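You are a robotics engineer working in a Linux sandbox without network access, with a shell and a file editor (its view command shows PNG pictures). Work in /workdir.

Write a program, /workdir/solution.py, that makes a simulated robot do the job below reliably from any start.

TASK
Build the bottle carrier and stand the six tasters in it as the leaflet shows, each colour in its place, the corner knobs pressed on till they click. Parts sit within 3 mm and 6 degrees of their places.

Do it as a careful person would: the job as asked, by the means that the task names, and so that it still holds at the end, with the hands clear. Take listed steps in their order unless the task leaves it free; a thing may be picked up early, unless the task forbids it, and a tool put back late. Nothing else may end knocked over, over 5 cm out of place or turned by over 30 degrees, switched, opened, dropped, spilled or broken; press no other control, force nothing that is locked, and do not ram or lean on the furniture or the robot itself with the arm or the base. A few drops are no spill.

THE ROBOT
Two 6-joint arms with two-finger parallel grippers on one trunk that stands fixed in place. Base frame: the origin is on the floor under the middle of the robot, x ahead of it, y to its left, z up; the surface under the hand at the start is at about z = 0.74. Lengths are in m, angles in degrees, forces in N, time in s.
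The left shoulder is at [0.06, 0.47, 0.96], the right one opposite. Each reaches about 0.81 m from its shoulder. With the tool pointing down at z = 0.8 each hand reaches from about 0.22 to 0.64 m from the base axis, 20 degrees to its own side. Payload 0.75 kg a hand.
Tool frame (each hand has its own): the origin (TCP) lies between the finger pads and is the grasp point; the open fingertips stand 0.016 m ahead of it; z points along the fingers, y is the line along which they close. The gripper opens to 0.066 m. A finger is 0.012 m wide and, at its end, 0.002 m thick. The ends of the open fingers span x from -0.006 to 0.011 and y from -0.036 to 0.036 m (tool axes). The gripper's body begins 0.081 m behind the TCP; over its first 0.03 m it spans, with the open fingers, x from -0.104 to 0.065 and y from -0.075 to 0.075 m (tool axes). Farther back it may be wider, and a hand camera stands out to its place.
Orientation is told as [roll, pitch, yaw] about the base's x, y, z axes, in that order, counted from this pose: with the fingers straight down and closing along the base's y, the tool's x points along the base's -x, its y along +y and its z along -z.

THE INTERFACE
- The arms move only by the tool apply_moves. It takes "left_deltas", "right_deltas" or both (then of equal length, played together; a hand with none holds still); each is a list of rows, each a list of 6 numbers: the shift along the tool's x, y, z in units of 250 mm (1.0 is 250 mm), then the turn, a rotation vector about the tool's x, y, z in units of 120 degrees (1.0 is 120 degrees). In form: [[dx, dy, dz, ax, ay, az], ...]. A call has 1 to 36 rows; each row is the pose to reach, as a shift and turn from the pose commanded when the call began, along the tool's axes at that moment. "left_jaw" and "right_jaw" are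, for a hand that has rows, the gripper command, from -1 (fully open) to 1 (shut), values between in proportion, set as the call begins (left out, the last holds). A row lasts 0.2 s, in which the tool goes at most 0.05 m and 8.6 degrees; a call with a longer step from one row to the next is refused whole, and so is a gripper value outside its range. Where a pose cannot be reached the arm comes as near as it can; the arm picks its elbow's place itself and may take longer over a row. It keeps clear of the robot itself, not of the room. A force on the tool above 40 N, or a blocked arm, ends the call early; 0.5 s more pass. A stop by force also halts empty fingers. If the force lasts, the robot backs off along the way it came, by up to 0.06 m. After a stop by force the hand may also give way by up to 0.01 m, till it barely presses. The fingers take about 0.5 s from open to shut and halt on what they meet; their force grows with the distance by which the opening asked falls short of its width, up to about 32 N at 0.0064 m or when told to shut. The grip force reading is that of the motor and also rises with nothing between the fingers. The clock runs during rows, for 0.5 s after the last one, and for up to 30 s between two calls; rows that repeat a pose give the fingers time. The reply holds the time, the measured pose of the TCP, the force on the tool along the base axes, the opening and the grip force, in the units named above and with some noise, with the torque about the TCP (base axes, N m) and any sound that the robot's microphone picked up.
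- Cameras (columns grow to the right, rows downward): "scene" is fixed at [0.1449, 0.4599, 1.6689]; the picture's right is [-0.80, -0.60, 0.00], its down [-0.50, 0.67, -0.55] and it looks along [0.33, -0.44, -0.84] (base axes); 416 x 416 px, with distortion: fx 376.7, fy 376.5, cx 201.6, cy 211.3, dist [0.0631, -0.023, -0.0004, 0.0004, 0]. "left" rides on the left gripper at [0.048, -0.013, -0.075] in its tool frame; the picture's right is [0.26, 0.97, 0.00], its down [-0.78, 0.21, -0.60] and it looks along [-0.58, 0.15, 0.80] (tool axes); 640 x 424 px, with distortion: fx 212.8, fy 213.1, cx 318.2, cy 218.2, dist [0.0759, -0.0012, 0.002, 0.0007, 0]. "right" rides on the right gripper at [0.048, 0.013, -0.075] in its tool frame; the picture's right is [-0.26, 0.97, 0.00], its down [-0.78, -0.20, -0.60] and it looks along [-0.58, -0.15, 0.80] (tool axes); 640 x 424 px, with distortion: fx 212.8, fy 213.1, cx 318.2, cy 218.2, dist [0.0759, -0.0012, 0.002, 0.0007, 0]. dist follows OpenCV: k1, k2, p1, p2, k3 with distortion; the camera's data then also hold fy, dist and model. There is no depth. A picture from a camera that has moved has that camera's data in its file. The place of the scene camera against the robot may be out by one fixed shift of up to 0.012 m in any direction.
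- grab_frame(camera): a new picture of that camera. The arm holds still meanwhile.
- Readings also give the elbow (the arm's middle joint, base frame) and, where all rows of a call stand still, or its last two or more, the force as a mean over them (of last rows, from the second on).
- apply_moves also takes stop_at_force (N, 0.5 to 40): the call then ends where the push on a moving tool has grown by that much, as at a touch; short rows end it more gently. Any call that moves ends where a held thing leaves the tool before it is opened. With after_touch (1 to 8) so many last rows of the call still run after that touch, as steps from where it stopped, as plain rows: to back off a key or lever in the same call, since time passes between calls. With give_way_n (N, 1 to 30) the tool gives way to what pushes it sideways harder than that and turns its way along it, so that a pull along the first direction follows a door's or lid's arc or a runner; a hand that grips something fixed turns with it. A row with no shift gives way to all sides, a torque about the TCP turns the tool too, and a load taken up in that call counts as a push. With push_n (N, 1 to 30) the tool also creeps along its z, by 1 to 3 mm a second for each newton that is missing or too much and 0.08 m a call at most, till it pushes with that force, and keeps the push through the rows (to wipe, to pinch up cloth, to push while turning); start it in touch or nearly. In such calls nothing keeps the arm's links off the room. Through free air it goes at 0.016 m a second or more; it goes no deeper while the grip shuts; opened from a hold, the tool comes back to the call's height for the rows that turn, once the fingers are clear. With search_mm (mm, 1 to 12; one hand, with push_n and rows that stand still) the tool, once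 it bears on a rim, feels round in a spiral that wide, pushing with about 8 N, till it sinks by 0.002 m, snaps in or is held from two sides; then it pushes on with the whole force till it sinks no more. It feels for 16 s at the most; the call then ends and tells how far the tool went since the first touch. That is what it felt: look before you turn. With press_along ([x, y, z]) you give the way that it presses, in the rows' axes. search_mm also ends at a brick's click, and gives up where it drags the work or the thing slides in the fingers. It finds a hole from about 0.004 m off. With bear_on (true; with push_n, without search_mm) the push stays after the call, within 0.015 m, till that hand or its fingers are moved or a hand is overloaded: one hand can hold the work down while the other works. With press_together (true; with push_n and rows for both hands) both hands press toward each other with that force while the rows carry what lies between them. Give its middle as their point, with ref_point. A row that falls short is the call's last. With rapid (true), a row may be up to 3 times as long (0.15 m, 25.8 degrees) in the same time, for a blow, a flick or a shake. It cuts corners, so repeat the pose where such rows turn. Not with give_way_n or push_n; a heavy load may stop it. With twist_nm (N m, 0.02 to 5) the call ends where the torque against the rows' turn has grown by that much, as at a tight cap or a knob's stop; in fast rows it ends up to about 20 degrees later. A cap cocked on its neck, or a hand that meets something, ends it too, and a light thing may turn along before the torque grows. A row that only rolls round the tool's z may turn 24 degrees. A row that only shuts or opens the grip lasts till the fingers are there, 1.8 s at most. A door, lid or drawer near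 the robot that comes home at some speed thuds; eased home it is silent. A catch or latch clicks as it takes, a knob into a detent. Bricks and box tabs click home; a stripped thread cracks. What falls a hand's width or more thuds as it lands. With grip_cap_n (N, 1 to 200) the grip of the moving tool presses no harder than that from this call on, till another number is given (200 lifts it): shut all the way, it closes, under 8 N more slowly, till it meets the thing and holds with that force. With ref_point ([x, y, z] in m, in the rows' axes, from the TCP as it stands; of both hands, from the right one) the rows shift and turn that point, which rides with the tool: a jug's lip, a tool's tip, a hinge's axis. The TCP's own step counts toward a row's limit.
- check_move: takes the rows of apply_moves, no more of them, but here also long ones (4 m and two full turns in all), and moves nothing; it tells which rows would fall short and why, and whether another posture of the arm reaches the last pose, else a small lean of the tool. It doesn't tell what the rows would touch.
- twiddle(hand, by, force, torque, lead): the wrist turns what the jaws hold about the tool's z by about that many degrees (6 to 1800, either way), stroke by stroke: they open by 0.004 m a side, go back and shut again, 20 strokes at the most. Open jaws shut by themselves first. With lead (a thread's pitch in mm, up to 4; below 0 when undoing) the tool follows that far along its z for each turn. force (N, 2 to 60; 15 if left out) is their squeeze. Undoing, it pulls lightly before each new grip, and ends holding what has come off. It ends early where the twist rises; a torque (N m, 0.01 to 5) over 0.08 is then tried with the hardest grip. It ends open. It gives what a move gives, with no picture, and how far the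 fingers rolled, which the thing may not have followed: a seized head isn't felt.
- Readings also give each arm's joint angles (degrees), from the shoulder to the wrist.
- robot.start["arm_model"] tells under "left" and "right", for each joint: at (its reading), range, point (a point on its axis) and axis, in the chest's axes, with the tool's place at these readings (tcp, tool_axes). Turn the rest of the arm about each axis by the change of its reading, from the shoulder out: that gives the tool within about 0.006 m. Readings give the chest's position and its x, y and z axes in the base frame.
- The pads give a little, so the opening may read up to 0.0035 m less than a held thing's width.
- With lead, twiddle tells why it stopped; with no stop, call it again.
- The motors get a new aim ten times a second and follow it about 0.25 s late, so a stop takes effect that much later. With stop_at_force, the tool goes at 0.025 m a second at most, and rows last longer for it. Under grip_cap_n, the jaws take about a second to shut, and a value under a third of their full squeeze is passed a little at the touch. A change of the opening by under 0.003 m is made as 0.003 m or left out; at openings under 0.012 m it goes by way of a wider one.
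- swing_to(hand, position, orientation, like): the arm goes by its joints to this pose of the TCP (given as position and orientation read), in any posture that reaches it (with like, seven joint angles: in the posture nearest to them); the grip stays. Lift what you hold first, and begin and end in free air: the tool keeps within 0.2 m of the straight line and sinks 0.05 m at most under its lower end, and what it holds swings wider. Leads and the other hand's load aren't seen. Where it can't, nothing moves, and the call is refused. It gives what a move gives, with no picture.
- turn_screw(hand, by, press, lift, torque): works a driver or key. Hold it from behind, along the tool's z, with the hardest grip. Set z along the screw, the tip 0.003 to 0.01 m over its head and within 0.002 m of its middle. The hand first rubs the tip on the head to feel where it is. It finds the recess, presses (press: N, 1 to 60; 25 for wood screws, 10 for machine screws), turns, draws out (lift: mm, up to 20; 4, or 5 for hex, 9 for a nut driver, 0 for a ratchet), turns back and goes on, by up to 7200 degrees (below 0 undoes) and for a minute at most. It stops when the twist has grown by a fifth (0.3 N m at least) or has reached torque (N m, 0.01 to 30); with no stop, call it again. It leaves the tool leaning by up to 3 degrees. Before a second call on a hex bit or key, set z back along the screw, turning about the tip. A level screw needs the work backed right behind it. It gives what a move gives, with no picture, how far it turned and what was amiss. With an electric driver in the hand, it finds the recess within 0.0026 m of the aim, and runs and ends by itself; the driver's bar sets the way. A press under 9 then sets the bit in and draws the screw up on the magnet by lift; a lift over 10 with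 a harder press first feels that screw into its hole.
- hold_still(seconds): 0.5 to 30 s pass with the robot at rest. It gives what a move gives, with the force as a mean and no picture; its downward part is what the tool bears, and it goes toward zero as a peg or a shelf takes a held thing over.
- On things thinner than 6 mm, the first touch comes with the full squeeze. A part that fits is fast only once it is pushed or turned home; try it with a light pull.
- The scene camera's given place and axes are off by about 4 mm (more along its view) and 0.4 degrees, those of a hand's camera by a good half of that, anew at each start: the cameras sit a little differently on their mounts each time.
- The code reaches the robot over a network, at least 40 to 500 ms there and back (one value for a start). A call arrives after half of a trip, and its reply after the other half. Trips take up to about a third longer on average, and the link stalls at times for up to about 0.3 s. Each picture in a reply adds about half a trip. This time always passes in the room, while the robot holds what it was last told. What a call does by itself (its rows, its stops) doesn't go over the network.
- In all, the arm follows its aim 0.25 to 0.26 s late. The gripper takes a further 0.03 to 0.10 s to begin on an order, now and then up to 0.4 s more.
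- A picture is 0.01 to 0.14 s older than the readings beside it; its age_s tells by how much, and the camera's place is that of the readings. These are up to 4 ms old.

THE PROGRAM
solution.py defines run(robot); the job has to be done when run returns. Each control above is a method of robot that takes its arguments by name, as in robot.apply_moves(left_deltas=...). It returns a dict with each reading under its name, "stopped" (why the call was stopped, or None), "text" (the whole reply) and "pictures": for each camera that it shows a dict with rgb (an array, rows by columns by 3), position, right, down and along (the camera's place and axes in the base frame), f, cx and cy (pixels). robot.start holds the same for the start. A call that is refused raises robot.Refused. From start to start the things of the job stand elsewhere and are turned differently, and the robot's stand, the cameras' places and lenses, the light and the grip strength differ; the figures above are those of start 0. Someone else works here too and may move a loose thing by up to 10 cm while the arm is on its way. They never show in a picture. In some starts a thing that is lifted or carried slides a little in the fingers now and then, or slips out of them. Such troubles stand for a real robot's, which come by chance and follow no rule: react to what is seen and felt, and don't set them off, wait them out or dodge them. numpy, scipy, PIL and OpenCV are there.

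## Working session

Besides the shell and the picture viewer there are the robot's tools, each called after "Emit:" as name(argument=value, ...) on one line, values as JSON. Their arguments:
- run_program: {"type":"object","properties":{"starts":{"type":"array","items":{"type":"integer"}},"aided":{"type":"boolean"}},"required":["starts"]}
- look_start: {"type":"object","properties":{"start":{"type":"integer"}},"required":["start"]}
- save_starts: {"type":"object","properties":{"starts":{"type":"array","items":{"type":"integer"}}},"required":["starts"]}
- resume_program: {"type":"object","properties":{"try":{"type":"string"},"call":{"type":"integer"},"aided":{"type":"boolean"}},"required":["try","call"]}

Start 0 reads:
t: 0.0
left_position: [0.3232, 0.1449, 1.0465]
left_orientation: [0.9, 0.7, -0.1]
left_wrist_force: [0.3, -0.1, 0.9]
left_ft_torque: [0.05, 0.01, 0.02]
left_gripper_width: 0.0659
left_gripper_force: 0.0
left_joint angles: [51.0, 12.4, 0.0, 76.4, 0.0, 92.3, 50.8]
left_elbow: [0.137, 0.375, 1.24]
right_position: [0.3297, -0.1254, 1.0435]
right_orientation: [-1.0, 0.8, 0.3]
right_wrist_force: [0.5, -1.3, 0.6]
right_ft_torque: [0.02, -0.01, -0.03]
right_gripper_width: 0.0659
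right_gripper_force: 0.0
right_joint angles: [52.0, 16.5, 0.0, 71.1, 0.0, 93.7, 51.6]
right_elbow: [0.148, -0.3579, 1.2311]
chest position: [-0.0, 0.0001, 0.9599]
chest axes: [[1.0, 0.0004, 0.0], [-0.0004, 1.0, 0.0], [0.0, 0.0, 1.0]]
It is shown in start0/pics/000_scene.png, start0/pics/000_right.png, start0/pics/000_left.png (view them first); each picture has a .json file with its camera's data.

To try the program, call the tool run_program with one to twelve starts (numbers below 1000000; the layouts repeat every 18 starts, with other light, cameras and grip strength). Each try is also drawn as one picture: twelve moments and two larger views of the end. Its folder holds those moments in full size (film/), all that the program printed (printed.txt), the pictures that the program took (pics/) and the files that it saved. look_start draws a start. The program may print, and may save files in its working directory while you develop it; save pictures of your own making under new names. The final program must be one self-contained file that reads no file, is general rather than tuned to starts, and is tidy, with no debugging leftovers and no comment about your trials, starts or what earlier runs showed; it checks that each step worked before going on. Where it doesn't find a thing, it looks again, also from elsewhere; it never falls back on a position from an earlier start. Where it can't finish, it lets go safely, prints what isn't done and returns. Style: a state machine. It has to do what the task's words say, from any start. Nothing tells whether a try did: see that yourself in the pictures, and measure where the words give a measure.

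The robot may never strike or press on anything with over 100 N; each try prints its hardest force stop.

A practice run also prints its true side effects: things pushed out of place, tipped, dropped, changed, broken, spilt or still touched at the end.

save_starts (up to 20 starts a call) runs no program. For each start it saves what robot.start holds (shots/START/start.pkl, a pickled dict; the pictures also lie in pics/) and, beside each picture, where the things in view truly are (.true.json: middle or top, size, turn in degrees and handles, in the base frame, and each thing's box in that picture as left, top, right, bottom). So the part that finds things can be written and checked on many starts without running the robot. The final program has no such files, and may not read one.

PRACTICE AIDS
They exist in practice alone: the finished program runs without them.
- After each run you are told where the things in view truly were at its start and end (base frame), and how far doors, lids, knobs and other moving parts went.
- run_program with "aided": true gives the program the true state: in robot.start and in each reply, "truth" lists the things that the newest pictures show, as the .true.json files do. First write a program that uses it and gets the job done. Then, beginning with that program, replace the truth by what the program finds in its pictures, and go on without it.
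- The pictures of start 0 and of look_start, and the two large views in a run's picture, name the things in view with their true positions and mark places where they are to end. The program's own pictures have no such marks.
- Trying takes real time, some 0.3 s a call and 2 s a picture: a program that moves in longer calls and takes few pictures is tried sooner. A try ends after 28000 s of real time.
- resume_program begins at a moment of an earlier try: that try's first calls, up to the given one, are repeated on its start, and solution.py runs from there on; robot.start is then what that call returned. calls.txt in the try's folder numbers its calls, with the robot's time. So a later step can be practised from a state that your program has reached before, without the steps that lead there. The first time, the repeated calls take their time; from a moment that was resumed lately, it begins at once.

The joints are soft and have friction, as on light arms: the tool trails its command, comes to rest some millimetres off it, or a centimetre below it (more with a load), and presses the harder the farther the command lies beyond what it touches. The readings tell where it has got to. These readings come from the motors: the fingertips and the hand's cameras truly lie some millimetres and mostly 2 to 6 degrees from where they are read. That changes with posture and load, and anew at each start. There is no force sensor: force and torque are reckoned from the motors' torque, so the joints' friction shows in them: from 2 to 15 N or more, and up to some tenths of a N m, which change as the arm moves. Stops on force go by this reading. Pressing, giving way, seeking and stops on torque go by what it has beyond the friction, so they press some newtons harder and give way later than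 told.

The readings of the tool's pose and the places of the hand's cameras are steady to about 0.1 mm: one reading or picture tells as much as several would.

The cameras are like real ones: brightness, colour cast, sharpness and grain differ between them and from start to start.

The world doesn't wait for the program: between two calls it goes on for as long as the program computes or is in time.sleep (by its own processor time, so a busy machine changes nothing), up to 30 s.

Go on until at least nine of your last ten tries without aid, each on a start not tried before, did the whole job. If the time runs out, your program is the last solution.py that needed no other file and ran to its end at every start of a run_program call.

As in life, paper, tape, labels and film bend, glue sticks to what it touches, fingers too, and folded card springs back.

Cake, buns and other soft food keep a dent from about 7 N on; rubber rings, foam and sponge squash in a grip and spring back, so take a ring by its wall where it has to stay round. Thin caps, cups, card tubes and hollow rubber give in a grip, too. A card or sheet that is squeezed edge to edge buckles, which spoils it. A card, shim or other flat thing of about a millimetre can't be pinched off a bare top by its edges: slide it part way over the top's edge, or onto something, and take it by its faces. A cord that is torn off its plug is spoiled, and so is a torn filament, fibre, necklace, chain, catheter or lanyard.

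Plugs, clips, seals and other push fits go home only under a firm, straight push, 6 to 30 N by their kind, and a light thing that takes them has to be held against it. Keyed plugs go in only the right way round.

```bash
cd /workdir; ls -laR . | head -50; cat start0/pics/*.json; nproc; free -g; python3 -c "import cv2, scipy, numpy; print(cv2.__version__, scipy.__version__, numpy.__version__)"; pip list 2>/dev/null
```

```text
.:
total 16
drwxr-xr-x  4 agent agent 4096 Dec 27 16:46 .
drwxr-xr-x 22 root  root  4096 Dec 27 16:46 ..
drwxr-xr-x  2 agent agent 4096 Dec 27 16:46 pics
drwxr-xr-x  3 agent agent 4096 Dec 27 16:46 start0

./pics:
total 8
drwxr-xr-x 2 agent agent 4096 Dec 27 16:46 .
drwxr-xr-x 4 agent agent 4096 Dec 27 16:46 ..

./start0:
total 12
drwxr-xr-x 3 agent agent 4096 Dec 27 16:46 .
drwxr-xr-x 4 agent agent 4096 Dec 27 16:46 ..
drwxr-xr-x 2 agent agent 4096 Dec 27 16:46 pics

./start0/pics:
total 1076
drwxr-xr-x 2 agent agent   4096 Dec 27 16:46 .
drwxr-xr-x 3 agent agent   4096 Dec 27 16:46 ..
-rw-r--r-- 1 agent agent    275 Jan  1  1970 000_left.json
-rw-r--r-- 1 agent agent 397606 Jan  1  1970 000_left.png
-rw-r--r-- 1 agent agent    276 Jan  1  1970 000_right.json
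-rw-r--r-- 1 agent agent 393701 Jan  1  1970 000_right.png
-rw-r--r-- 1 agent agent    277 Jan  1  1970 000_scene.json
-rw-r--r-- 1 agent agent 280474 Jan  1  1970 000_scene.png
{"position": [0.2782, 0.1307, 1.1212], "right": [-0.2529, 0.9674, 0.0192], "down": [0.7842, 0.1933, 0.5897], "along": [0.5667, 0.1641, -0.8074], "f": 212.8, "cx": 318.2, "cy": 218.2, "fy": 213.1, "dist": [0.0759, -0.0012, 0.002, 0.0007, 0], "model": "radial", "age_s": 0.102}{"position": [0.283, -0.1121, 1.1191], "right": [0.2518, 0.9676, -0.0196], "down": [0.7849, -0.1922, 0.589], "along": [0.5662, -0.1637, -0.8079], "f": 212.8, "cx": 318.2, "cy": 218.2, "fy": 213.1, "dist": [0.0759, -0.0012, 0.002, 0.0007, 0], "model": "radial", "age_s": 0.089}{"position": [0.1449, 0.4599, 1.6689], "right": [-0.8026, -0.5965, 0.0], "down": [-0.4997, 0.6724, -0.5461], "along": [0.3257, -0.4383, -0.8377], "f": 376.7, "cx": 201.6, "cy": 211.3, "fy": 376.5, "dist": [0.0631, -0.023, -0.0004, 0.0004, 0], "model": "radial", "age_s": 0.103}2
               total        used        free      shared  buff/cache   available
Mem:               3           0           3           0           0           3
Swap:              0           0           0
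4.12.0 1.16.1 2.3.5
```

View /workdir/start0/pics/000_scene.png

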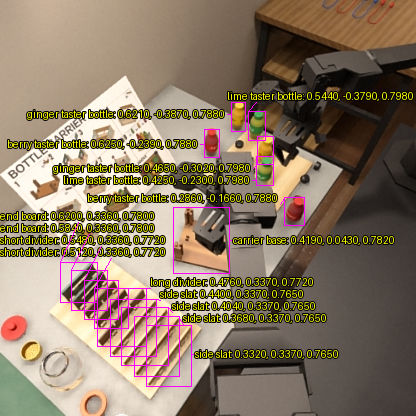

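View /workdir/start0/pics/000_left.png

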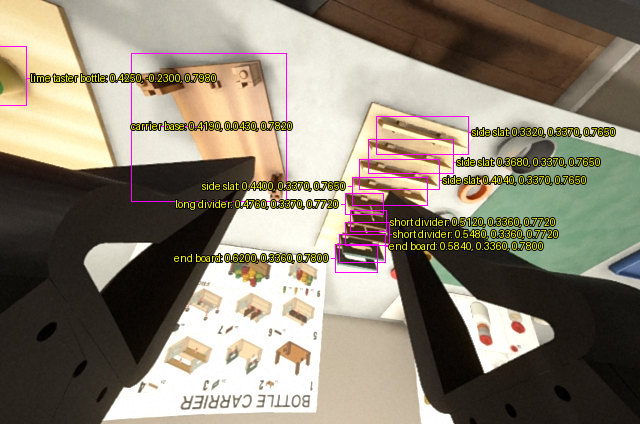

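View /workdir/start0/pics/000_right.png

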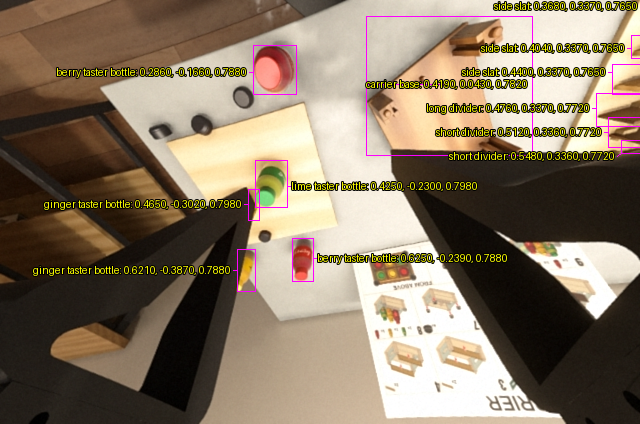

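Emit:
save_starts(starts=[0,1,2,3,4,5,6,7,8,9,10,11,12,13,14,15,16,17])

```text
shots/0: start.pkl, pics/000_scene.true.json, pics/000_right.true.json, pics/000_left.true.json
shots/1: start.pkl, pics/000_scene.true.json, pics/000_right.true.json, pics/000_left.true.json
shots/2: start.pkl, pics/000_scene.true.json, pics/000_right.true.json, pics/000_left.true.json
shots/3: start.pkl, pics/000_scene.true.json, pics/000_right.true.json, pics/000_left.true.json
shots/4: start.pkl, pics/000_scene.true.json, pics/000_right.true.json, pics/000_left.true.json
shots/5: start.pkl, pics/000_scene.true.json, pics/000_right.true.json, pics/000_left.true.json
shots/6: start.pkl, pics/000_scene.true.json, pics/000_right.true.json, pics/000_left.true.json
shots/7: start.pkl, pics/000_scene.true.json, pics/000_right.true.json, pics/000_left.true.json
shots/8: start.pkl, pics/000_scene.true.json, pics/000_right.true.json, pics/000_left.true.json
shots/9: start.pkl, pics/000_scene.true.json, pics/000_right.true.json, pics/000_left.true.json
shots/10: start.pkl, pics/000_scene.true.json, pics/000_right.true.json, pics/000_left.true.json
shots/11: start.pkl, pics/000_scene.true.json, pics/000_right.true.json, pics/000_left.true.json
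shots/12: start.pkl, pics/000_scene.true.json, pics/000_right.true.json, pics/000_left.true.json
shots/13: start.pkl, pics/000_scene.true.json, pics/000_right.true.json, pics/000_left.true.json
shots/14: start.pkl, pics/000_scene.true.json, pics/000_right.true.json, pics/000_left.true.json
shots/15: start.pkl, pics/000_scene.true.json, pics/000_right.true.json, pics/000_left.true.json
shots/16: start.pkl, pics/000_scene.true.json, pics/000_right.true.json, pics/000_left.true.json
shots/17: start.pkl, pics/000_scene.true.json, pics/000_right.true.json, pics/000_left.true.json
```

Emit:
look_start(start=1)

```text
t: 0.0
left_position: [0.4217, 0.2861, 1.0167]
left_orientation: [0.5, 1.0, -0.1]
left_wrist_force: [-0.1, 0.2, 0.9]
left_ft_torque: [-0.01, 0.03, 0.02]
left_gripper_width: 0.0659
left_gripper_force: 0.0
left_joint angles: [26.9, 10.1, 0.0, 85.4, 0.1, 85.7, 26.7]
left_elbow: [0.1592, 0.42, 1.2451]
right_position: [0.2797, -0.0715, 1.0444]
right_orientation: [-1.1, 0.7, 0.3]
right_wrist_force: [-0.1, -0.6, -0.4]
right_ft_torque: [-0.02, 0.01, 0.01]
right_gripper_width: 0.0659
right_gripper_force: 0.0
right_joint angles: [61.1, 20.4, 0.0, 65.0, 0.1, 95.8, 60.7]
right_elbow: [0.1381, -0.3299, 1.2202]
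chest position: [0.0002, -0.0, 0.9602]
chest axes: [[1.0, 0.0, 0.0], [0.0, 1.0, 0.0], [0.0, 0.0, 1.0]]
pictures: runs/002_start1/pics/000_scene.png, runs/002_start1/pics/000_right.png, runs/002_start1/pics/000_left.png
```

```bash
cd /workdir; ls -R shots/0 runs; cat shots/0/pics/000_scene.true.json; echo; cat shots/0/pics/000_right.true.json; python3 -c "
import pickle
d=pickle.load(open('shots/0/start.pkl','rb'))
for k,v in d.items():
    if k=='pictures':
        for c,p in v.items(): print(c,{a:(b if a!='rgb' else b.shape) for a,b in p.items()})
    else: print(k,repr(v))
"
```

```text
runs:
002_start1

runs/002_start1:
pics

runs/002_start1/pics:
000_left.json
000_left.png
000_right.json
000_right.png
000_scene.json
000_scene.png

shots/0:
pics
start.pkl

shots/0/pics:
000_left.json
000_left.png
000_left.true.json
000_right.json
000_right.png
000_right.true.json
000_scene.json
000_scene.png
000_scene.true.json
{"time_s": 0.0, "things": [{"name": "carrier base", "centre": [0.419, 0.043, 0.782], "size": [0.186, 0.133, 0.084], "yaw": 22.0, "tilt": 0, "foot_top_z": [0.74, 0.824], "box": [173, 207, 229, 273]}, {"name": "side slat", "centre": [0.332, 0.337, 0.765], "size": [0.151, 0.006, 0.03], "yaw": -90.0, "tilt": 0, "foot_top_z": [0.75, 0.78], "box": [146, 325, 191, 386]}, {"name": "side slat", "centre": [0.368, 0.337, 0.765], "size": [0.151, 0.006, 0.03], "yaw": -90.0, "tilt": 0, "foot_top_z": [0.75, 0.78], "box": [134, 316, 179, 376]}, {"name": "side slat", "centre": [0.404, 0.337, 0.765], "size": [0.151, 0.006, 0.03], "yaw": -90.0, "tilt": 0, "foot_top_z": [0.75, 0.78], "box": [121, 307, 168, 365]}, {"name": "side slat", "centre": [0.44, 0.337, 0.765], "size": [0.151, 0.006, 0.03], "yaw": -90.0, "tilt": 0, "foot_top_z": [0.75, 0.78], "box": [110, 299, 156, 356]},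 {"name": "long divider", "centre": [0.476, 0.337, 0.772], "size": [0.153, 0.004, 0.044], "yaw": -90.0, "tilt": 0, "foot_top_z": [0.75, 0.794], "box": [97, 288, 146, 346]}, {"name": "short divider", "centre": [0.512, 0.336, 0.772], "size": [0.1, 0.004, 0.044], "yaw": -90.0, "tilt": 0, "foot_top_z": [0.75, 0.794], "box": [94, 288, 128, 328]}, {"name": "short divider", "centre": [0.548, 0.336, 0.772], "size": [0.1, 0.004, 0.044], "yaw": -90.0, "tilt": 0, "foot_top_z": [0.75, 0.794], "box": [84, 280, 118, 319]}, {"name": "end board", "centre": [0.584, 0.336, 0.78], "size": [0.098, 0.006, 0.06], "yaw": -90.0, "tilt": 0, "foot_top_z": [0.75, 0.81], "box": [71, 270, 107, 310]}, {"name": "end board", "centre": [0.62, 0.336, 0.78], "size": [0.098, 0.006, 0.06], "yaw": -90.0, "tilt": 0, "foot_top_z": [0.75, 0.81], "box": [60, 262, 97, 302]}, {"name": "berry taster bottle", "centre": [0.625, -0.239, 0.788], "size": [0.044, 0.044, 0.096], "yaw": 167.0, "tilt": 0, "foot_top_z": [0.74, 0.836], "box": [204, 129, 219, 157]}, {"name": "ginger taster bottle", "centre": [0.465, -0.302, 0.798], "size": [0.044, 0.044, 0.096], "yaw": 130.0, "tilt": 0, "foot_top_z": [0.75, 0.846], "box": [257, 136, 273, 164]}, {"name": "lime taster bottle", "centre": [0.544, -0.379, 0.798], "size": [0.044, 0.044, 0.096], "yaw": 40.0, "tilt": 0, "foot_top_z": [0.75, 0.846], "box": [248, 111, 265, 140]}, {"name": "lime taster bottle", "centre": [0.425, -0.23, 0.798], "size": [0.044, 0.044, 0.096], "yaw": -108.0, "tilt": 0, "foot_top_z": [0.75, 0.846], "box": [256, 156, 273, 185]}, {"name": "ginger taster bottle", "centre": [0.621, -0.387, 0.788], "size": [0.044, 0.044, 0.096], "yaw": -149.0, "tilt": 0, "foot_top_z": [0.74, 0.836], "box": [231, 102, 245, 131]}, {"name": "berry taster bottle", "centre": [0.286, -0.166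, 0.788], "size": [0.044, 0.044, 0.096], "yaw": 64.0, "tilt": 0, "foot_top_z": [0.74, 0.836], "box": [284, 197, 304, 225]}]}
{"time_s": 0.0, "things": [{"name": "carrier base", "centre": [0.419, 0.043, 0.782], "size": [0.186, 0.133, 0.084], "yaw": 22.0, "tilt": 0, "foot_top_z": [0.74, 0.824], "box": [366, 16, 532, 155]}, {"name": "side slat", "centre": [0.332, 0.337, 0.765], "size": [0.151, 0.006, 0.03], "yaw": -90.0, "tilt": 0, "foot_top_z": [0.75, 0.78]}, {"name": "side slat", "centre": [0.368, 0.337, 0.765], "size": [0.151, 0.006, 0.03], "yaw": -90.0, "tilt": 0, "foot_top_z": [0.75, 0.78], "box": [654, -5, 695, 16]}, {"name": "side slat", "centre": [0.404, 0.337, 0.765], "size": [0.151, 0.006, 0.03], "yaw": -90.0, "tilt": 0, "foot_top_z": [0.75, 0.78], "box": [631, 35, 690, 58]}, {"name": "side slat", "centre": [0.44, 0.337, 0.765], "size": [0.151, 0.006, 0.03], "yaw": -90.0, "tilt": 0, "foot_top_z": [0.75, 0.78], "box": [612, 64, 687, 94]}, {"name": "long divider", "centre": [0.476, 0.337, 0.772], "size": [0.153, 0.004, 0.044], "yaw": -90.0, "tilt": 0, "foot_top_z": [0.75, 0.794], "box": [596, 93, 684, 126]}, {"name": "short divider", "centre": [0.512, 0.336, 0.772], "size": [0.1, 0.004, 0.044], "yaw": -90.0, "tilt": 0, "foot_top_z": [0.75, 0.794], "box": [608, 117, 682, 147]}, {"name": "short divider", "centre": [0.548, 0.336, 0.772], "size": [0.1, 0.004, 0.044], "yaw": -90.0, "tilt": 0, "foot_top_z": [0.75, 0.794], "box": [621, 140, 675, 153]}, {"name": "end board", "centre": [0.584, 0.336, 0.78], "size": [0.098, 0.006, 0.06], "yaw": -90.0, "tilt": 0, "foot_top_z": [0.75, 0.81]}, {"name": "end board", "centre": [0.62, 0.336, 0.78], "size": [0.098, 0.006, 0.06], "yaw": -90.0, "tilt": 0, "foot_top_z": [0.75, 0.81]}, {"name": "berry taster bottle", "centre": [0.625, -0.239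, 0.788], "size": [0.044, 0.044, 0.096], "yaw": 167.0, "tilt": 0, "foot_top_z": [0.74, 0.836], "box": [292, 238, 313, 281]}, {"name": "ginger taster bottle", "centre": [0.465, -0.302, 0.798], "size": [0.044, 0.044, 0.096], "yaw": 130.0, "tilt": 0, "foot_top_z": [0.75, 0.846], "box": [248, 189, 259, 220]}, {"name": "lime taster bottle", "centre": [0.544, -0.379, 0.798], "size": [0.044, 0.044, 0.096], "yaw": 40.0, "tilt": 0, "foot_top_z": [0.75, 0.846]}, {"name": "lime taster bottle", "centre": [0.425, -0.23, 0.798], "size": [0.044, 0.044, 0.096], "yaw": -108.0, "tilt": 0, "foot_top_z": [0.75, 0.846], "box": [255, 160, 287, 207]}, {"name": "ginger taster bottle", "centre": [0.621, -0.387, 0.788], "size": [0.044, 0.044, 0.096], "yaw": -149.0, "tilt": 0, "foot_top_z": [0.74, 0.836], "box": [237, 249, 255, 291]}, {"name": "berry taster bottle", "centre": [0.286, -0.166, 0.788], "size": [0.044, 0.044, 0.096], "yaw": 64.0, "tilt": 0, "foot_top_z": [0.74, 0.836], "box": [253, 45, 296, 94]}]}stopped None
text 't: 0.0\nleft_position: [0.3232, 0.1449, 1.0465]\nleft_orientation: [0.9, 0.7, -0.1]\nleft_wrist_force: [0.3, -0.1, 0.9]\nleft_ft_torque: [0.05, 0.01, 0.02]\nleft_gripper_width: 0.0659\nleft_gripper_force: 0.0\nleft_joint angles: [51.0, 12.4, 0.0, 76.4, 0.0, 92.3, 50.8]\nleft_elbow: [0.137, 0.375, 1.24]\nright_position: [0.3297, -0.1254, 1.0435]\nright_orientation: [-1.0, 0.8, 0.3]\nright_wrist_force: [0.5, -1.3, 0.6]\nright_ft_torque: [0.02, -0.01, -0.03]\nright_gripper_width: 0.0659\nright_gripper_force: 0.0\nright_joint angles: [52.0, 16.5, 0.0, 71.1, 0.0, 93.7, 51.6]\nright_elbow: [0.148, -0.3579, 1.2311]\nchest position: [-0.0, 0.0001, 0.9599]\nchest axes: [[1.0, 0.0004, 0.0], [-0.0004, 1.0, 0.0], [0.0, 0.0, 1.0]]'
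t 0.0
left_position [0.3232, 0.1449, 1.0465]
left_orientation [0.9, 0.7, -0.1]
left_wrist_force [0.3, -0.1, 0.9]
left_ft_torque [0.05, 0.01, 0.02]
left_gripper_width 0.0659
left_gripper_force 0.0
left_joint angles [51.0, 12.4, 0.0, 76.4, 0.0, 92.3, 50.8]
left_elbow [0.137, 0.375, 1.24]
right_position [0.3297, -0.1254, 1.0435]
right_orientation [-1.0, 0.8, 0.3]
right_wrist_force [0.5, -1.3, 0.6]
right_ft_torque [0.02, -0.01, -0.03]
right_gripper_width 0.0659
right_gripper_force 0.0
right_joint angles [52.0, 16.5, 0.0, 71.1, 0.0, 93.7, 51.6]
right_elbow [0.148, -0.3579, 1.2311]
chest position [-0.0, 0.0001, 0.9599]
chest axes [[1.0, 0.0004, 0.0], [-0.0004, 1.0, 0.0], [0.0, 0.0, 1.0]]
scene {'position': array([0.1449, 0.4599, 1.6689]), 'right': array([-0.8026, -0.5965,  0.    ]), 'down': array([-0.4997,  0.6724, -0.5461]), 'along': array([ 0.3257, -0.4383, -0.8377]), 'f': 376.7, 'cx': 201.6, 'cy': 211.3, 'fy': 376.5, 'dist': array([ 0.0631, -0.023 , -0.0004,  0.0004,  0.    ]), 'model': 'radial', 'age_s': 0.103, 'rgb': (416, 416, 3)}
right {'position': array([ 0.283 , -0.1121,  1.1191]), 'right': array([ 0.2518,  0.9676, -0.0196]), 'down': array([ 0.7849, -0.1922,  0.589 ]), 'along': array([ 0.5662, -0.1637, -0.8079]), 'f': 212.8, 'cx': 318.2, 'cy': 218.2, 'fy': 213.1, 'dist': array([ 0.0759, -0.0012,  0.002 ,  0.0007,  0.    ]), 'model': 'radial', 'age_s': 0.089, 'rgb': (424, 640, 3)}
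left {'position': array([0.2782, 0.1307, 1.1212]), 'right': array([-0.2529,  0.9674,  0.0192]), 'down': array([0.7842, 0.1933, 0.5897]), 'along': array([ 0.5667,  0.1641, -0.8074]), 'f': 212.8, 'cx': 318.2, 'cy': 218.2, 'fy': 213.1, 'dist': array([ 0.0759, -0.0012,  0.002 ,  0.0007,  0.    ]), 'model': 'radial', 'age_s': 0.102, 'rgb': (424, 640, 3)}
arm_model {'left': {'at': [51.01, 12.45, 0.0, 76.41, 0.05, 92.35, 50.85], 'range': [[-175.0, 175.0], [-104.0, 70.0], [0.0, 0.0], [2.0, 178.0], [-175.0, 175.0], [-105.0, 126.0], [-175.0, 175.0]], 'point': [[0.06, 0.47, -0.048], [0.06, 0.47, 0.0], [0.06, 0.47, 0.0], [0.1373, 0.3746, 0.2801], [0.2631, 0.2191, 0.2841], [0.326, 0.1414, 0.2861], [0.3245, 0.1431, 0.1814]], 'axis': [[0.0, 0.0, -1.0], [0.7772, 0.6292, 0.0], [0.0, 0.0, 0.0], [0.7772, 0.6292, 0.0], [-0.6291, 0.7771, -0.02], [0.7772, 0.6292, -0.0008], [0.0138, -0.0158, 0.9998]], 'slides': [False, False, False, False, False, False, False], 'tcp': [0.3233, 0.1446, 0.0864], 'tool_axes': [[-0.9999, 0.002, 0.0131], [0.0022, 0.9999, 0.0158], [-0.013, 0.0158, -0.9998]]}, 'right': {'at': [51.95, 16.5, 0.0, 71.12, 0.03, 93.68, 51.6], 'range': [[-175.0, 175.0], [-104.0, 70.0], [0.0, 0.0], [2.0, 178.0], [-175.0, 175.0], [-105.0, 126.0], [-175.0, 175.0]], 'point': [[0.06, -0.47, -0.0481], [0.06, -0.47, 0.0], [0.06, -0.47, 0.0], [0.1477, -0.3579, 0.2707], [0.2709, -0.2006, 0.279], [0.3324, -0.1219, 0.2832], [0.3309, -0.1237, 0.1785]], 'axis': [[0.0, 0.0, 1.0], [-0.7875, 0.6163, 0.0], [0.0, 0.0, 0.0], [-0.7875, 0.6163, 0.0], [0.6158, 0.7868, 0.0415], [-0.7875, 0.6163, 0.0005], [-0.0144, -0.0176, -0.9997]], 'slides': [False, False, False, False, False, False, False], 'tcp': [0.3296, -0.1254, 0.0835], 'tool_axes': [[-0.9999, -0.0054, 0.0137], [-0.0056, 0.9998, -0.0175], [-0.0136, -0.0175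, -0.9998]]}}
```

View /workdir/runs/002_start1/pics/000_scene.png

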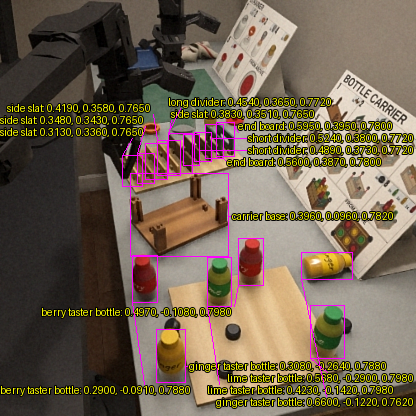

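```bash
cd /workdir; mkdir -p v; python3 -c "
import cv2, numpy as np
for k in range(3):
    ims=[cv2.resize(cv2.imread(f'shots/{i}/pics/000_scene.png'),None,fx=1.5,fy=1.5,interpolation=cv2.INTER_CUBIC) for i in range(6*k,6*k+6)]
    print([i.shape for i in ims])
    for j,im in enumerate(ims): cv2.putText(im,str(6*k+j),(5,25),0,1,(0,255,255),2)
    cv2.imwrite(f'v/sc{k}.png',np.vstack([np.hstack(ims[:3]),np.hstack(ims[3:])]))
"
python3 -c "
import json,pickle
for i in range(18):
    d=pickle.load(open(f'shots/{i}/start.pkl','rb'))
    th={}
    print('== start',i,'scene',d['pictures']['scene']['position'],d['pictures']['scene']['along'],d['pictures']['scene']['f'], 'L',d['left_position'],'R',d['right_position'],d['chest position'])
    seen=set()
    for c in ['scene','left','right']:
        for t in json.load(open(f'shots/{i}/pics/000_{c}.true.json'))['things']:
            k=(t['name'],tuple(t['centre']))
            if k in seen: continue
            seen.add(k)
            if 'slat' in t['name'] and sum('slat' in s[0] for s in seen)>1: continue
            if 'short' in t['name']: continue
            print('  ',t['name'],t['centre'],t['size'],t['yaw'],t['tilt'],{a:b for a,b in t.items() if a not in ('name','centre','size','yaw','tilt','box','foot_top_z')})
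" | cut -c1-170 | head -120
```

```text
[(624, 624, 3), (624, 624, 3), (624, 624, 3), (624, 624, 3), (624, 624, 3), (624, 624, 3)]
[(624, 624, 3), (624, 624, 3), (624, 624, 3), (624, 624, 3), (624, 624, 3), (624, 624, 3)]
[(624, 624, 3), (624, 624, 3), (624, 624, 3), (624, 624, 3), (624, 624, 3), (624, 624, 3)]
== start 0 scene [0.1449 0.4599 1.6689] [ 0.3257 -0.4383 -0.8377] 376.7 L [0.3232, 0.1449, 1.0465] R [0.3297, -0.1254, 1.0435] [-0.0, 0.0001, 0.9599]
   carrier base [0.419, 0.043, 0.782] [0.186, 0.133, 0.084] 22.0 0 {}
   side slat [0.332, 0.337, 0.765] [0.151, 0.006, 0.03] -90.0 0 {}
   long divider [0.476, 0.337, 0.772] [0.153, 0.004, 0.044] -90.0 0 {}
   end board [0.584, 0.336, 0.78] [0.098, 0.006, 0.06] -90.0 0 {}
   end board [0.62, 0.336, 0.78] [0.098, 0.006, 0.06] -90.0 0 {}
   berry taster bottle [0.625, -0.239, 0.788] [0.044, 0.044, 0.096] 167.0 0 {}
   ginger taster bottle [0.465, -0.302, 0.798] [0.044, 0.044, 0.096] 130.0 0 {}
   lime taster bottle [0.544, -0.379, 0.798] [0.044, 0.044, 0.096] 40.0 0 {}
   lime taster bottle [0.425, -0.23, 0.798] [0.044, 0.044, 0.096] -108.0 0 {}
   ginger taster bottle [0.621, -0.387, 0.788] [0.044, 0.044, 0.096] -149.0 0 {}
   berry taster bottle [0.286, -0.166, 0.788] [0.044, 0.044, 0.096] 64.0 0 {}
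== start 1 scene [ 0.2649 -0.6548  1.4015] [ 0.1935  0.7573 -0.6238] 428.1 L [0.4217, 0.2861, 1.0167] R [0.2797, -0.0715, 1.0444] [0.0002, -0.0, 0.9602]
   carrier base [0.396, 0.096, 0.782] [0.186, 0.133, 0.084] 20.0 0 {}
   side slat [0.313, 0.336, 0.765] [0.151, 0.006, 0.03] -78.0 0 {}
   long divider [0.454, 0.365, 0.772] [0.153, 0.004, 0.044] -78.0 0 {}
   end board [0.56, 0.387, 0.78] [0.098, 0.006, 0.06] -78.0 0 {}
   end board [0.595, 0.395, 0.78] [0.098, 0.006, 0.06] -78.0 0 {}
   berry taster bottle [0.497, -0.108, 0.798] [0.044, 0.044, 0.096] 0.0 0 {}
   ginger taster bottle [0.308, -0.264, 0.788] [0.044, 0.044, 0.096] -125.0 0 {}
   lime taster bottle [0.568, -0.29, 0.798] [0.044, 0.044, 0.096] 174.0 0 {}
   lime taster bottle [0.423, -0.142, 0.798] [0.044, 0.044, 0.096] -147.0 0 {}
   ginger taster bottle [0.66, -0.122, 0.762] [0.044, 0.044, 0.096] 90.0 90 {}
   berry taster bottle [0.29, -0.091, 0.788] [0.044, 0.044, 0.096] -156.0 0 {}
== start 2 scene [-0.1348  1.1179  1.9978] [ 0.3354 -0.662  -0.6702] 567.0 L [0.261, 0.1268, 1.0769] R [0.3907, -0.1434, 0.9599] [-0.0002, 0.0, 0.9599]
   carrier base [0.48, 0.04, 0.782] [0.186, 0.133, 0.084] 159.0 0 {}
   side slat [0.3, 0.293, 0.765] [0.151, 0.006, 0.03] -90.0 0 {}
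   long divider [0.444, 0.293, 0.772] [0.153, 0.004, 0.044] -90.0 0 {}
   end board [0.552, 0.293, 0.78] [0.098, 0.006, 0.06] -90.0 0 {}
   end board [0.588, 0.293, 0.78] [0.098, 0.006, 0.06] -90.0 0 {}
   berry taster bottle [0.363, -0.409, 0.798] [0.044, 0.044, 0.096] -154.0 0 {}
   ginger taster bottle [0.621, -0.429, 0.788] [0.044, 0.044, 0.096] -2.0 0 {}
   lime taster bottle [0.441, -0.277, 0.798] [0.044, 0.044, 0.096] 67.0 0 {}
   ginger taster bottle [0.606, -0.222, 0.788] [0.044, 0.044, 0.096] -112.0 0 {}
   berry taster bottle [0.285, -0.421, 0.788] [0.044, 0.044, 0.096] 76.0 0 {}
   corner knob [0.3, -0.212, 0.748] [0.028, 0.028, 0.016] 25.0 0 {}
== start 3 scene [ 0.2575 -0.9193  1.6118] [ 0.1455  0.7828 -0.6051] 567.0 L [0.4074, 0.3316, 1.0858] R [0.284, -0.0479, 1.0491] [-0.0001, 0.0, 0.96]
   carrier base [0.478, 0.111, 0.782] [0.186, 0.133, 0.084] 82.0 0 {}
   side slat [0.297, 0.428, 0.765] [0.151, 0.006, 0.03] -90.0 0 {}
   long divider [0.441, 0.428, 0.772] [0.153, 0.004, 0.044] -90.0 0 {}
   end board [0.549, 0.429, 0.78] [0.098, 0.006, 0.06] -90.0 0 {}
   end board [0.585, 0.429, 0.78] [0.098, 0.006, 0.06] -90.0 0 {}
   berry taster bottle [0.623, -0.148, 0.788] [0.044, 0.044, 0.096] 156.0 0 {}
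   ginger taster bottle [0.308, -0.071, 0.788] [0.044, 0.044, 0.096] -98.0 0 {}
   lime taster bottle [0.417, -0.075, 0.798] [0.044, 0.044, 0.096] -34.0 0 {}
   lime taster bottle [0.557, 0.031, 0.762] [0.044, 0.044, 0.096] -180.0 90 {}
   ginger taster bottle [0.543, -0.243, 0.798] [0.044, 0.044, 0.096] 0.0 0 {}
   berry taster bottle [0.465, -0.239, 0.798] [0.044, 0.044, 0.096] 103.0 0 {}
== start 4 scene [-0.0783 -0.9174  2.2081] [ 0.3148  0.537  -0.7827] 567.0 L [0.3247, 0.1413, 1.0372] R [0.3351, -0.1098, 1.0314] [-0.0001, -0.0, 0.96]
   carrier base [0.425, 0.033, 0.782] [0.186, 0.133, 0.084] 38.0 0 {}
   side slat [0.3, 0.315, 0.765] [0.151, 0.006, 0.03] -90.0 0 {}
   long divider [0.444, 0.315, 0.772] [0.153, 0.004, 0.044] -90.0 0 {}
   end board [0.552, 0.315, 0.78] [0.098, 0.006, 0.06] -90.0 0 {}
   end board [0.588, 0.315, 0.78] [0.098, 0.006, 0.06] -90.0 0 {}
   berry taster bottle [0.659, -0.166, 0.762] [0.044, 0.044, 0.096] -98.0 90 {}
   ginger taster bottle [0.419, -0.36, 0.798] [0.044, 0.044, 0.096] -27.0 0 {}
   lime taster bottle [0.615, -0.394, 0.788] [0.044, 0.044, 0.096] -80.0 0 {}
   lime taster bottle [0.382, -0.24, 0.798] [0.044, 0.044, 0.096] -11.0 0 {}
   ginger taster bottle [0.512, -0.147, 0.798] [0.044, 0.044, 0.096] -138.0 0 {}
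   berry taster bottle [0.615, -0.256, 0.788] [0.044, 0.044, 0.096] -110.0 0 {}
== start 5 scene [0.1171 0.891  1.6495] [ 0.3217 -0.6966 -0.6413] 567.0 L [0.337, 0.1083, 1.0465] R [0.3229, -0.718, 0.9851] [-0.0001, 0.0, 0.9599]
   carrier base [0.488, 0.016, 0.782] [0.186, 0.133, 0.084] -114.0 0 {}
   side slat [0.35, 0.259, 0.765] [0.151, 0.006, 0.03] -88.0 0 {}
   long divider [0.494, 0.263, 0.772] [0.153, 0.004, 0.044] -88.0 0 {}
   end board [0.602, 0.266, 0.78] [0.098, 0.006, 0.06] -88.0 0 {}
   end board [0.638, 0.267, 0.78] [0.098, 0.006, 0.06] -88.0 0 {}
   berry taster bottle [0.617, -0.152, 0.798] [0.044, 0.044, 0.096] -162.0 0 {}
   ginger taster bottle [0.573, -0.342, 0.798] [0.044, 0.044, 0.096] -93.0 0 {}
   lime taster bottle [0.657, -0.256, 0.788] [0.044, 0.044, 0.096] 25.0 0 {}
   lime taster bottle [0.335, -0.195, 0.788] [0.044, 0.044, 0.096] 43.0 0 {}
   ginger taster bottle [0.533, -0.149, 0.798] [0.044, 0.044, 0.096] 118.0 0 {}
   berry taster bottle [0.678, -0.353, 0.788] [0.044, 0.044, 0.096] 104.0 0 {}
== start 6 scene [-0.2294  0.8821  2.1839] [ 0.3969 -0.4891 -0.7766] 567.0 L [0.3219, 0.1464, 1.0141] R [0.2808, -0.0685, 1.0522] [0.0001, -0.0001, 0.9599]
   carrier base [0.473, 0.071, 0.782] [0.186, 0.133, 0.084] 55.0 0 {}
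   side slat [0.308, 0.323, 0.765] [0.151, 0.006, 0.03] -81.0 0 {}
   long divider [0.45, 0.346, 0.772] [0.153, 0.004, 0.044] -81.0 0 {}
   end board [0.557, 0.363, 0.78] [0.098, 0.006, 0.06] -81.0 0 {}
   end board [0.593, 0.369, 0.78] [0.098, 0.006, 0.06] -81.0 0 {}
   berry taster bottle [0.579, -0.24, 0.798] [0.044, 0.044, 0.096] -154.0 0 {}
   ginger taster bottle [0.41, -0.283, 0.798] [0.044, 0.044, 0.096] -90.0 0 {}
   lime taster bottle [0.51, -0.31, 0.798] [0.044, 0.044, 0.096] -168.0 0 {}
   lime taster bottle [0.305, -0.102, 0.788] [0.044, 0.044, 0.096] -56.0 0 {}
   ginger taster bottle [0.397, -0.216, 0.798] [0.044, 0.044, 0.096] 40.0 0 {}
   berry taster bottle [0.463, -0.215, 0.798] [0.044, 0.044, 0.096] 0.0 0 {}
== start 7 scene [ 0.1869 -0.7179  1.3899] [ 0.3772  0.7002 -0.6062] 473.9 L [0.3335, 0.1169, 1.0097] R [0.3251, -0.1362, 0.9864] [-0.0, 0.0001, 0.9602]
   carrier base [0.532, -0.024, 0.782] [0.186, 0.133, 0.084] 80.0 0 {}
   side slat [0.35, 0.219, 0.765] [0.151, 0.006, 0.03] -93.0 0 {}
   long divider [0.494, 0.211, 0.772] [0.153, 0.004, 0.044] -93.0 0 {}
   end board [0.602, 0.205, 0.78] [0.098, 0.006, 0.06] -93.0 0 {}
   end board [0.638, 0.203, 0.78] [0.098, 0.006, 0.06] -93.0 0 {}
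   berry taster bottle [0.35, -0.221, 0.788] [0.044, 0.044, 0.096] -33.0 0 {}
   ginger taster bottle [0.402, -0.375, 0.798] [0.044, 0.044, 0.096] 25.0 0 {}
   lime taster bottle [0.672, -0.267, 0.788] [0.044, 0.044, 0.096] -69.0 0 {}
   lime taster bottle [0.433, -0.264, 0.798] [0.044, 0.044, 0.096] -92.0 0 {}
   ginger taster bottle [0.52, -0.389, 0.798] [0.044, 0.044, 0.096] -67.0 0 {}
   berry taster bottle [0.532, -0.277, 0.798] [0.044, 0.044, 0.096] 126.0 0 {}
== start 8 scene [0.1507 0.9964 1.6923] [ 0.2203 -0.6922 -0.6873] 567.0 L [0.347, 0.2332, 1.0905] R [0.3386, -0.097, 0.9894] [-0.0001, -0.0001, 0.96]
   carrier base [0.405, 0.046, 0.782] [0.186, 0.133, 0.084] 11.0 0 {}
   side slat [0.314, 0.311, 0.765] [0.151, 0.006, 0.03] -96.0 0 {}
   long divider [0.457, 0.297, 0.772] [0.153, 0.004, 0.044] -96.0 0 {}
   end board [0.565, 0.286, 0.78] [0.098, 0.006, 0.06] -96.0 0 {}
   end board [0.6, 0.283, 0.78] [0.098, 0.006, 0.06] -96.0 0 {}
   berry taster bottle [0.485, -0.314, 0.798] [0.044, 0.044, 0.096] -52.0 0 {}
   ginger taster bottle [0.693, -0.327, 0.762] [0.044, 0.044, 0.096] -94.0 90 {}
   lime taster bottle [0.424, -0.054, 0.765] [0.044, 0.044, 0.096] -8.0 86 {}
   lime taster bottle [0.586, -0.249, 0.798] [0.044, 0.044, 0.096] 156.0 0 {}
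   ginger taster bottle [0.337, -0.302, 0.788] [0.044, 0.044, 0.096] -154.0 0 {}
   berry taster bottle [0.454, -0.193, 0.798] [0.044, 0.044, 0.096] -122.0 0 {}
== start 9 scene [ 0.2101 -0.342   1.6092] [ 0.2736  0.4938 -0.8254] 373.5 L [0.3481, 0.3529, 1.0335] R [0.2838, -0.0495, 1.0434] [-0.0, -0.0001, 0.9601]
   carrier base [0.504, 0.204, 0.782] [0.186, 0.133, 0.084] 66.0 0 {}
   side slat [0.361, 0.469, 0.765] [0.151, 0.006, 0.03] -94.0 0 {}
   long divider [0.504, 0.458, 0.772] [0.153, 0.004, 0.044] -94.0 0 {}
   end board [0.612, 0.45, 0.78] [0.098, 0.006, 0.06] -94.0 0 {}
   end board [0.648, 0.447, 0.78] [0.098, 0.006, 0.06] -94.0 0 {}
   berry taster bottle [0.584, -0.104, 0.798] [0.044, 0.044, 0.096] 82.0 0 {}
   ginger taster bottle [0.308, -0.186, 0.762] [0.044, 0.044, 0.096] 93.0 90 {}
   lime taster bottle [0.58, -0.204, 0.798] [0.044, 0.044, 0.096] 63.0 0 {}
   lime taster bottle [0.51, -0.226, 0.798] [0.044, 0.044, 0.096] 78.0 0 {}
   ginger taster bottle [0.66, -0.099, 0.788] [0.044, 0.044, 0.096] 179.0 0 {}
   berry taster bottle [0.606, -0.015, 0.798] [0.044, 0.044, 0.096] -24.0 0 {}
```

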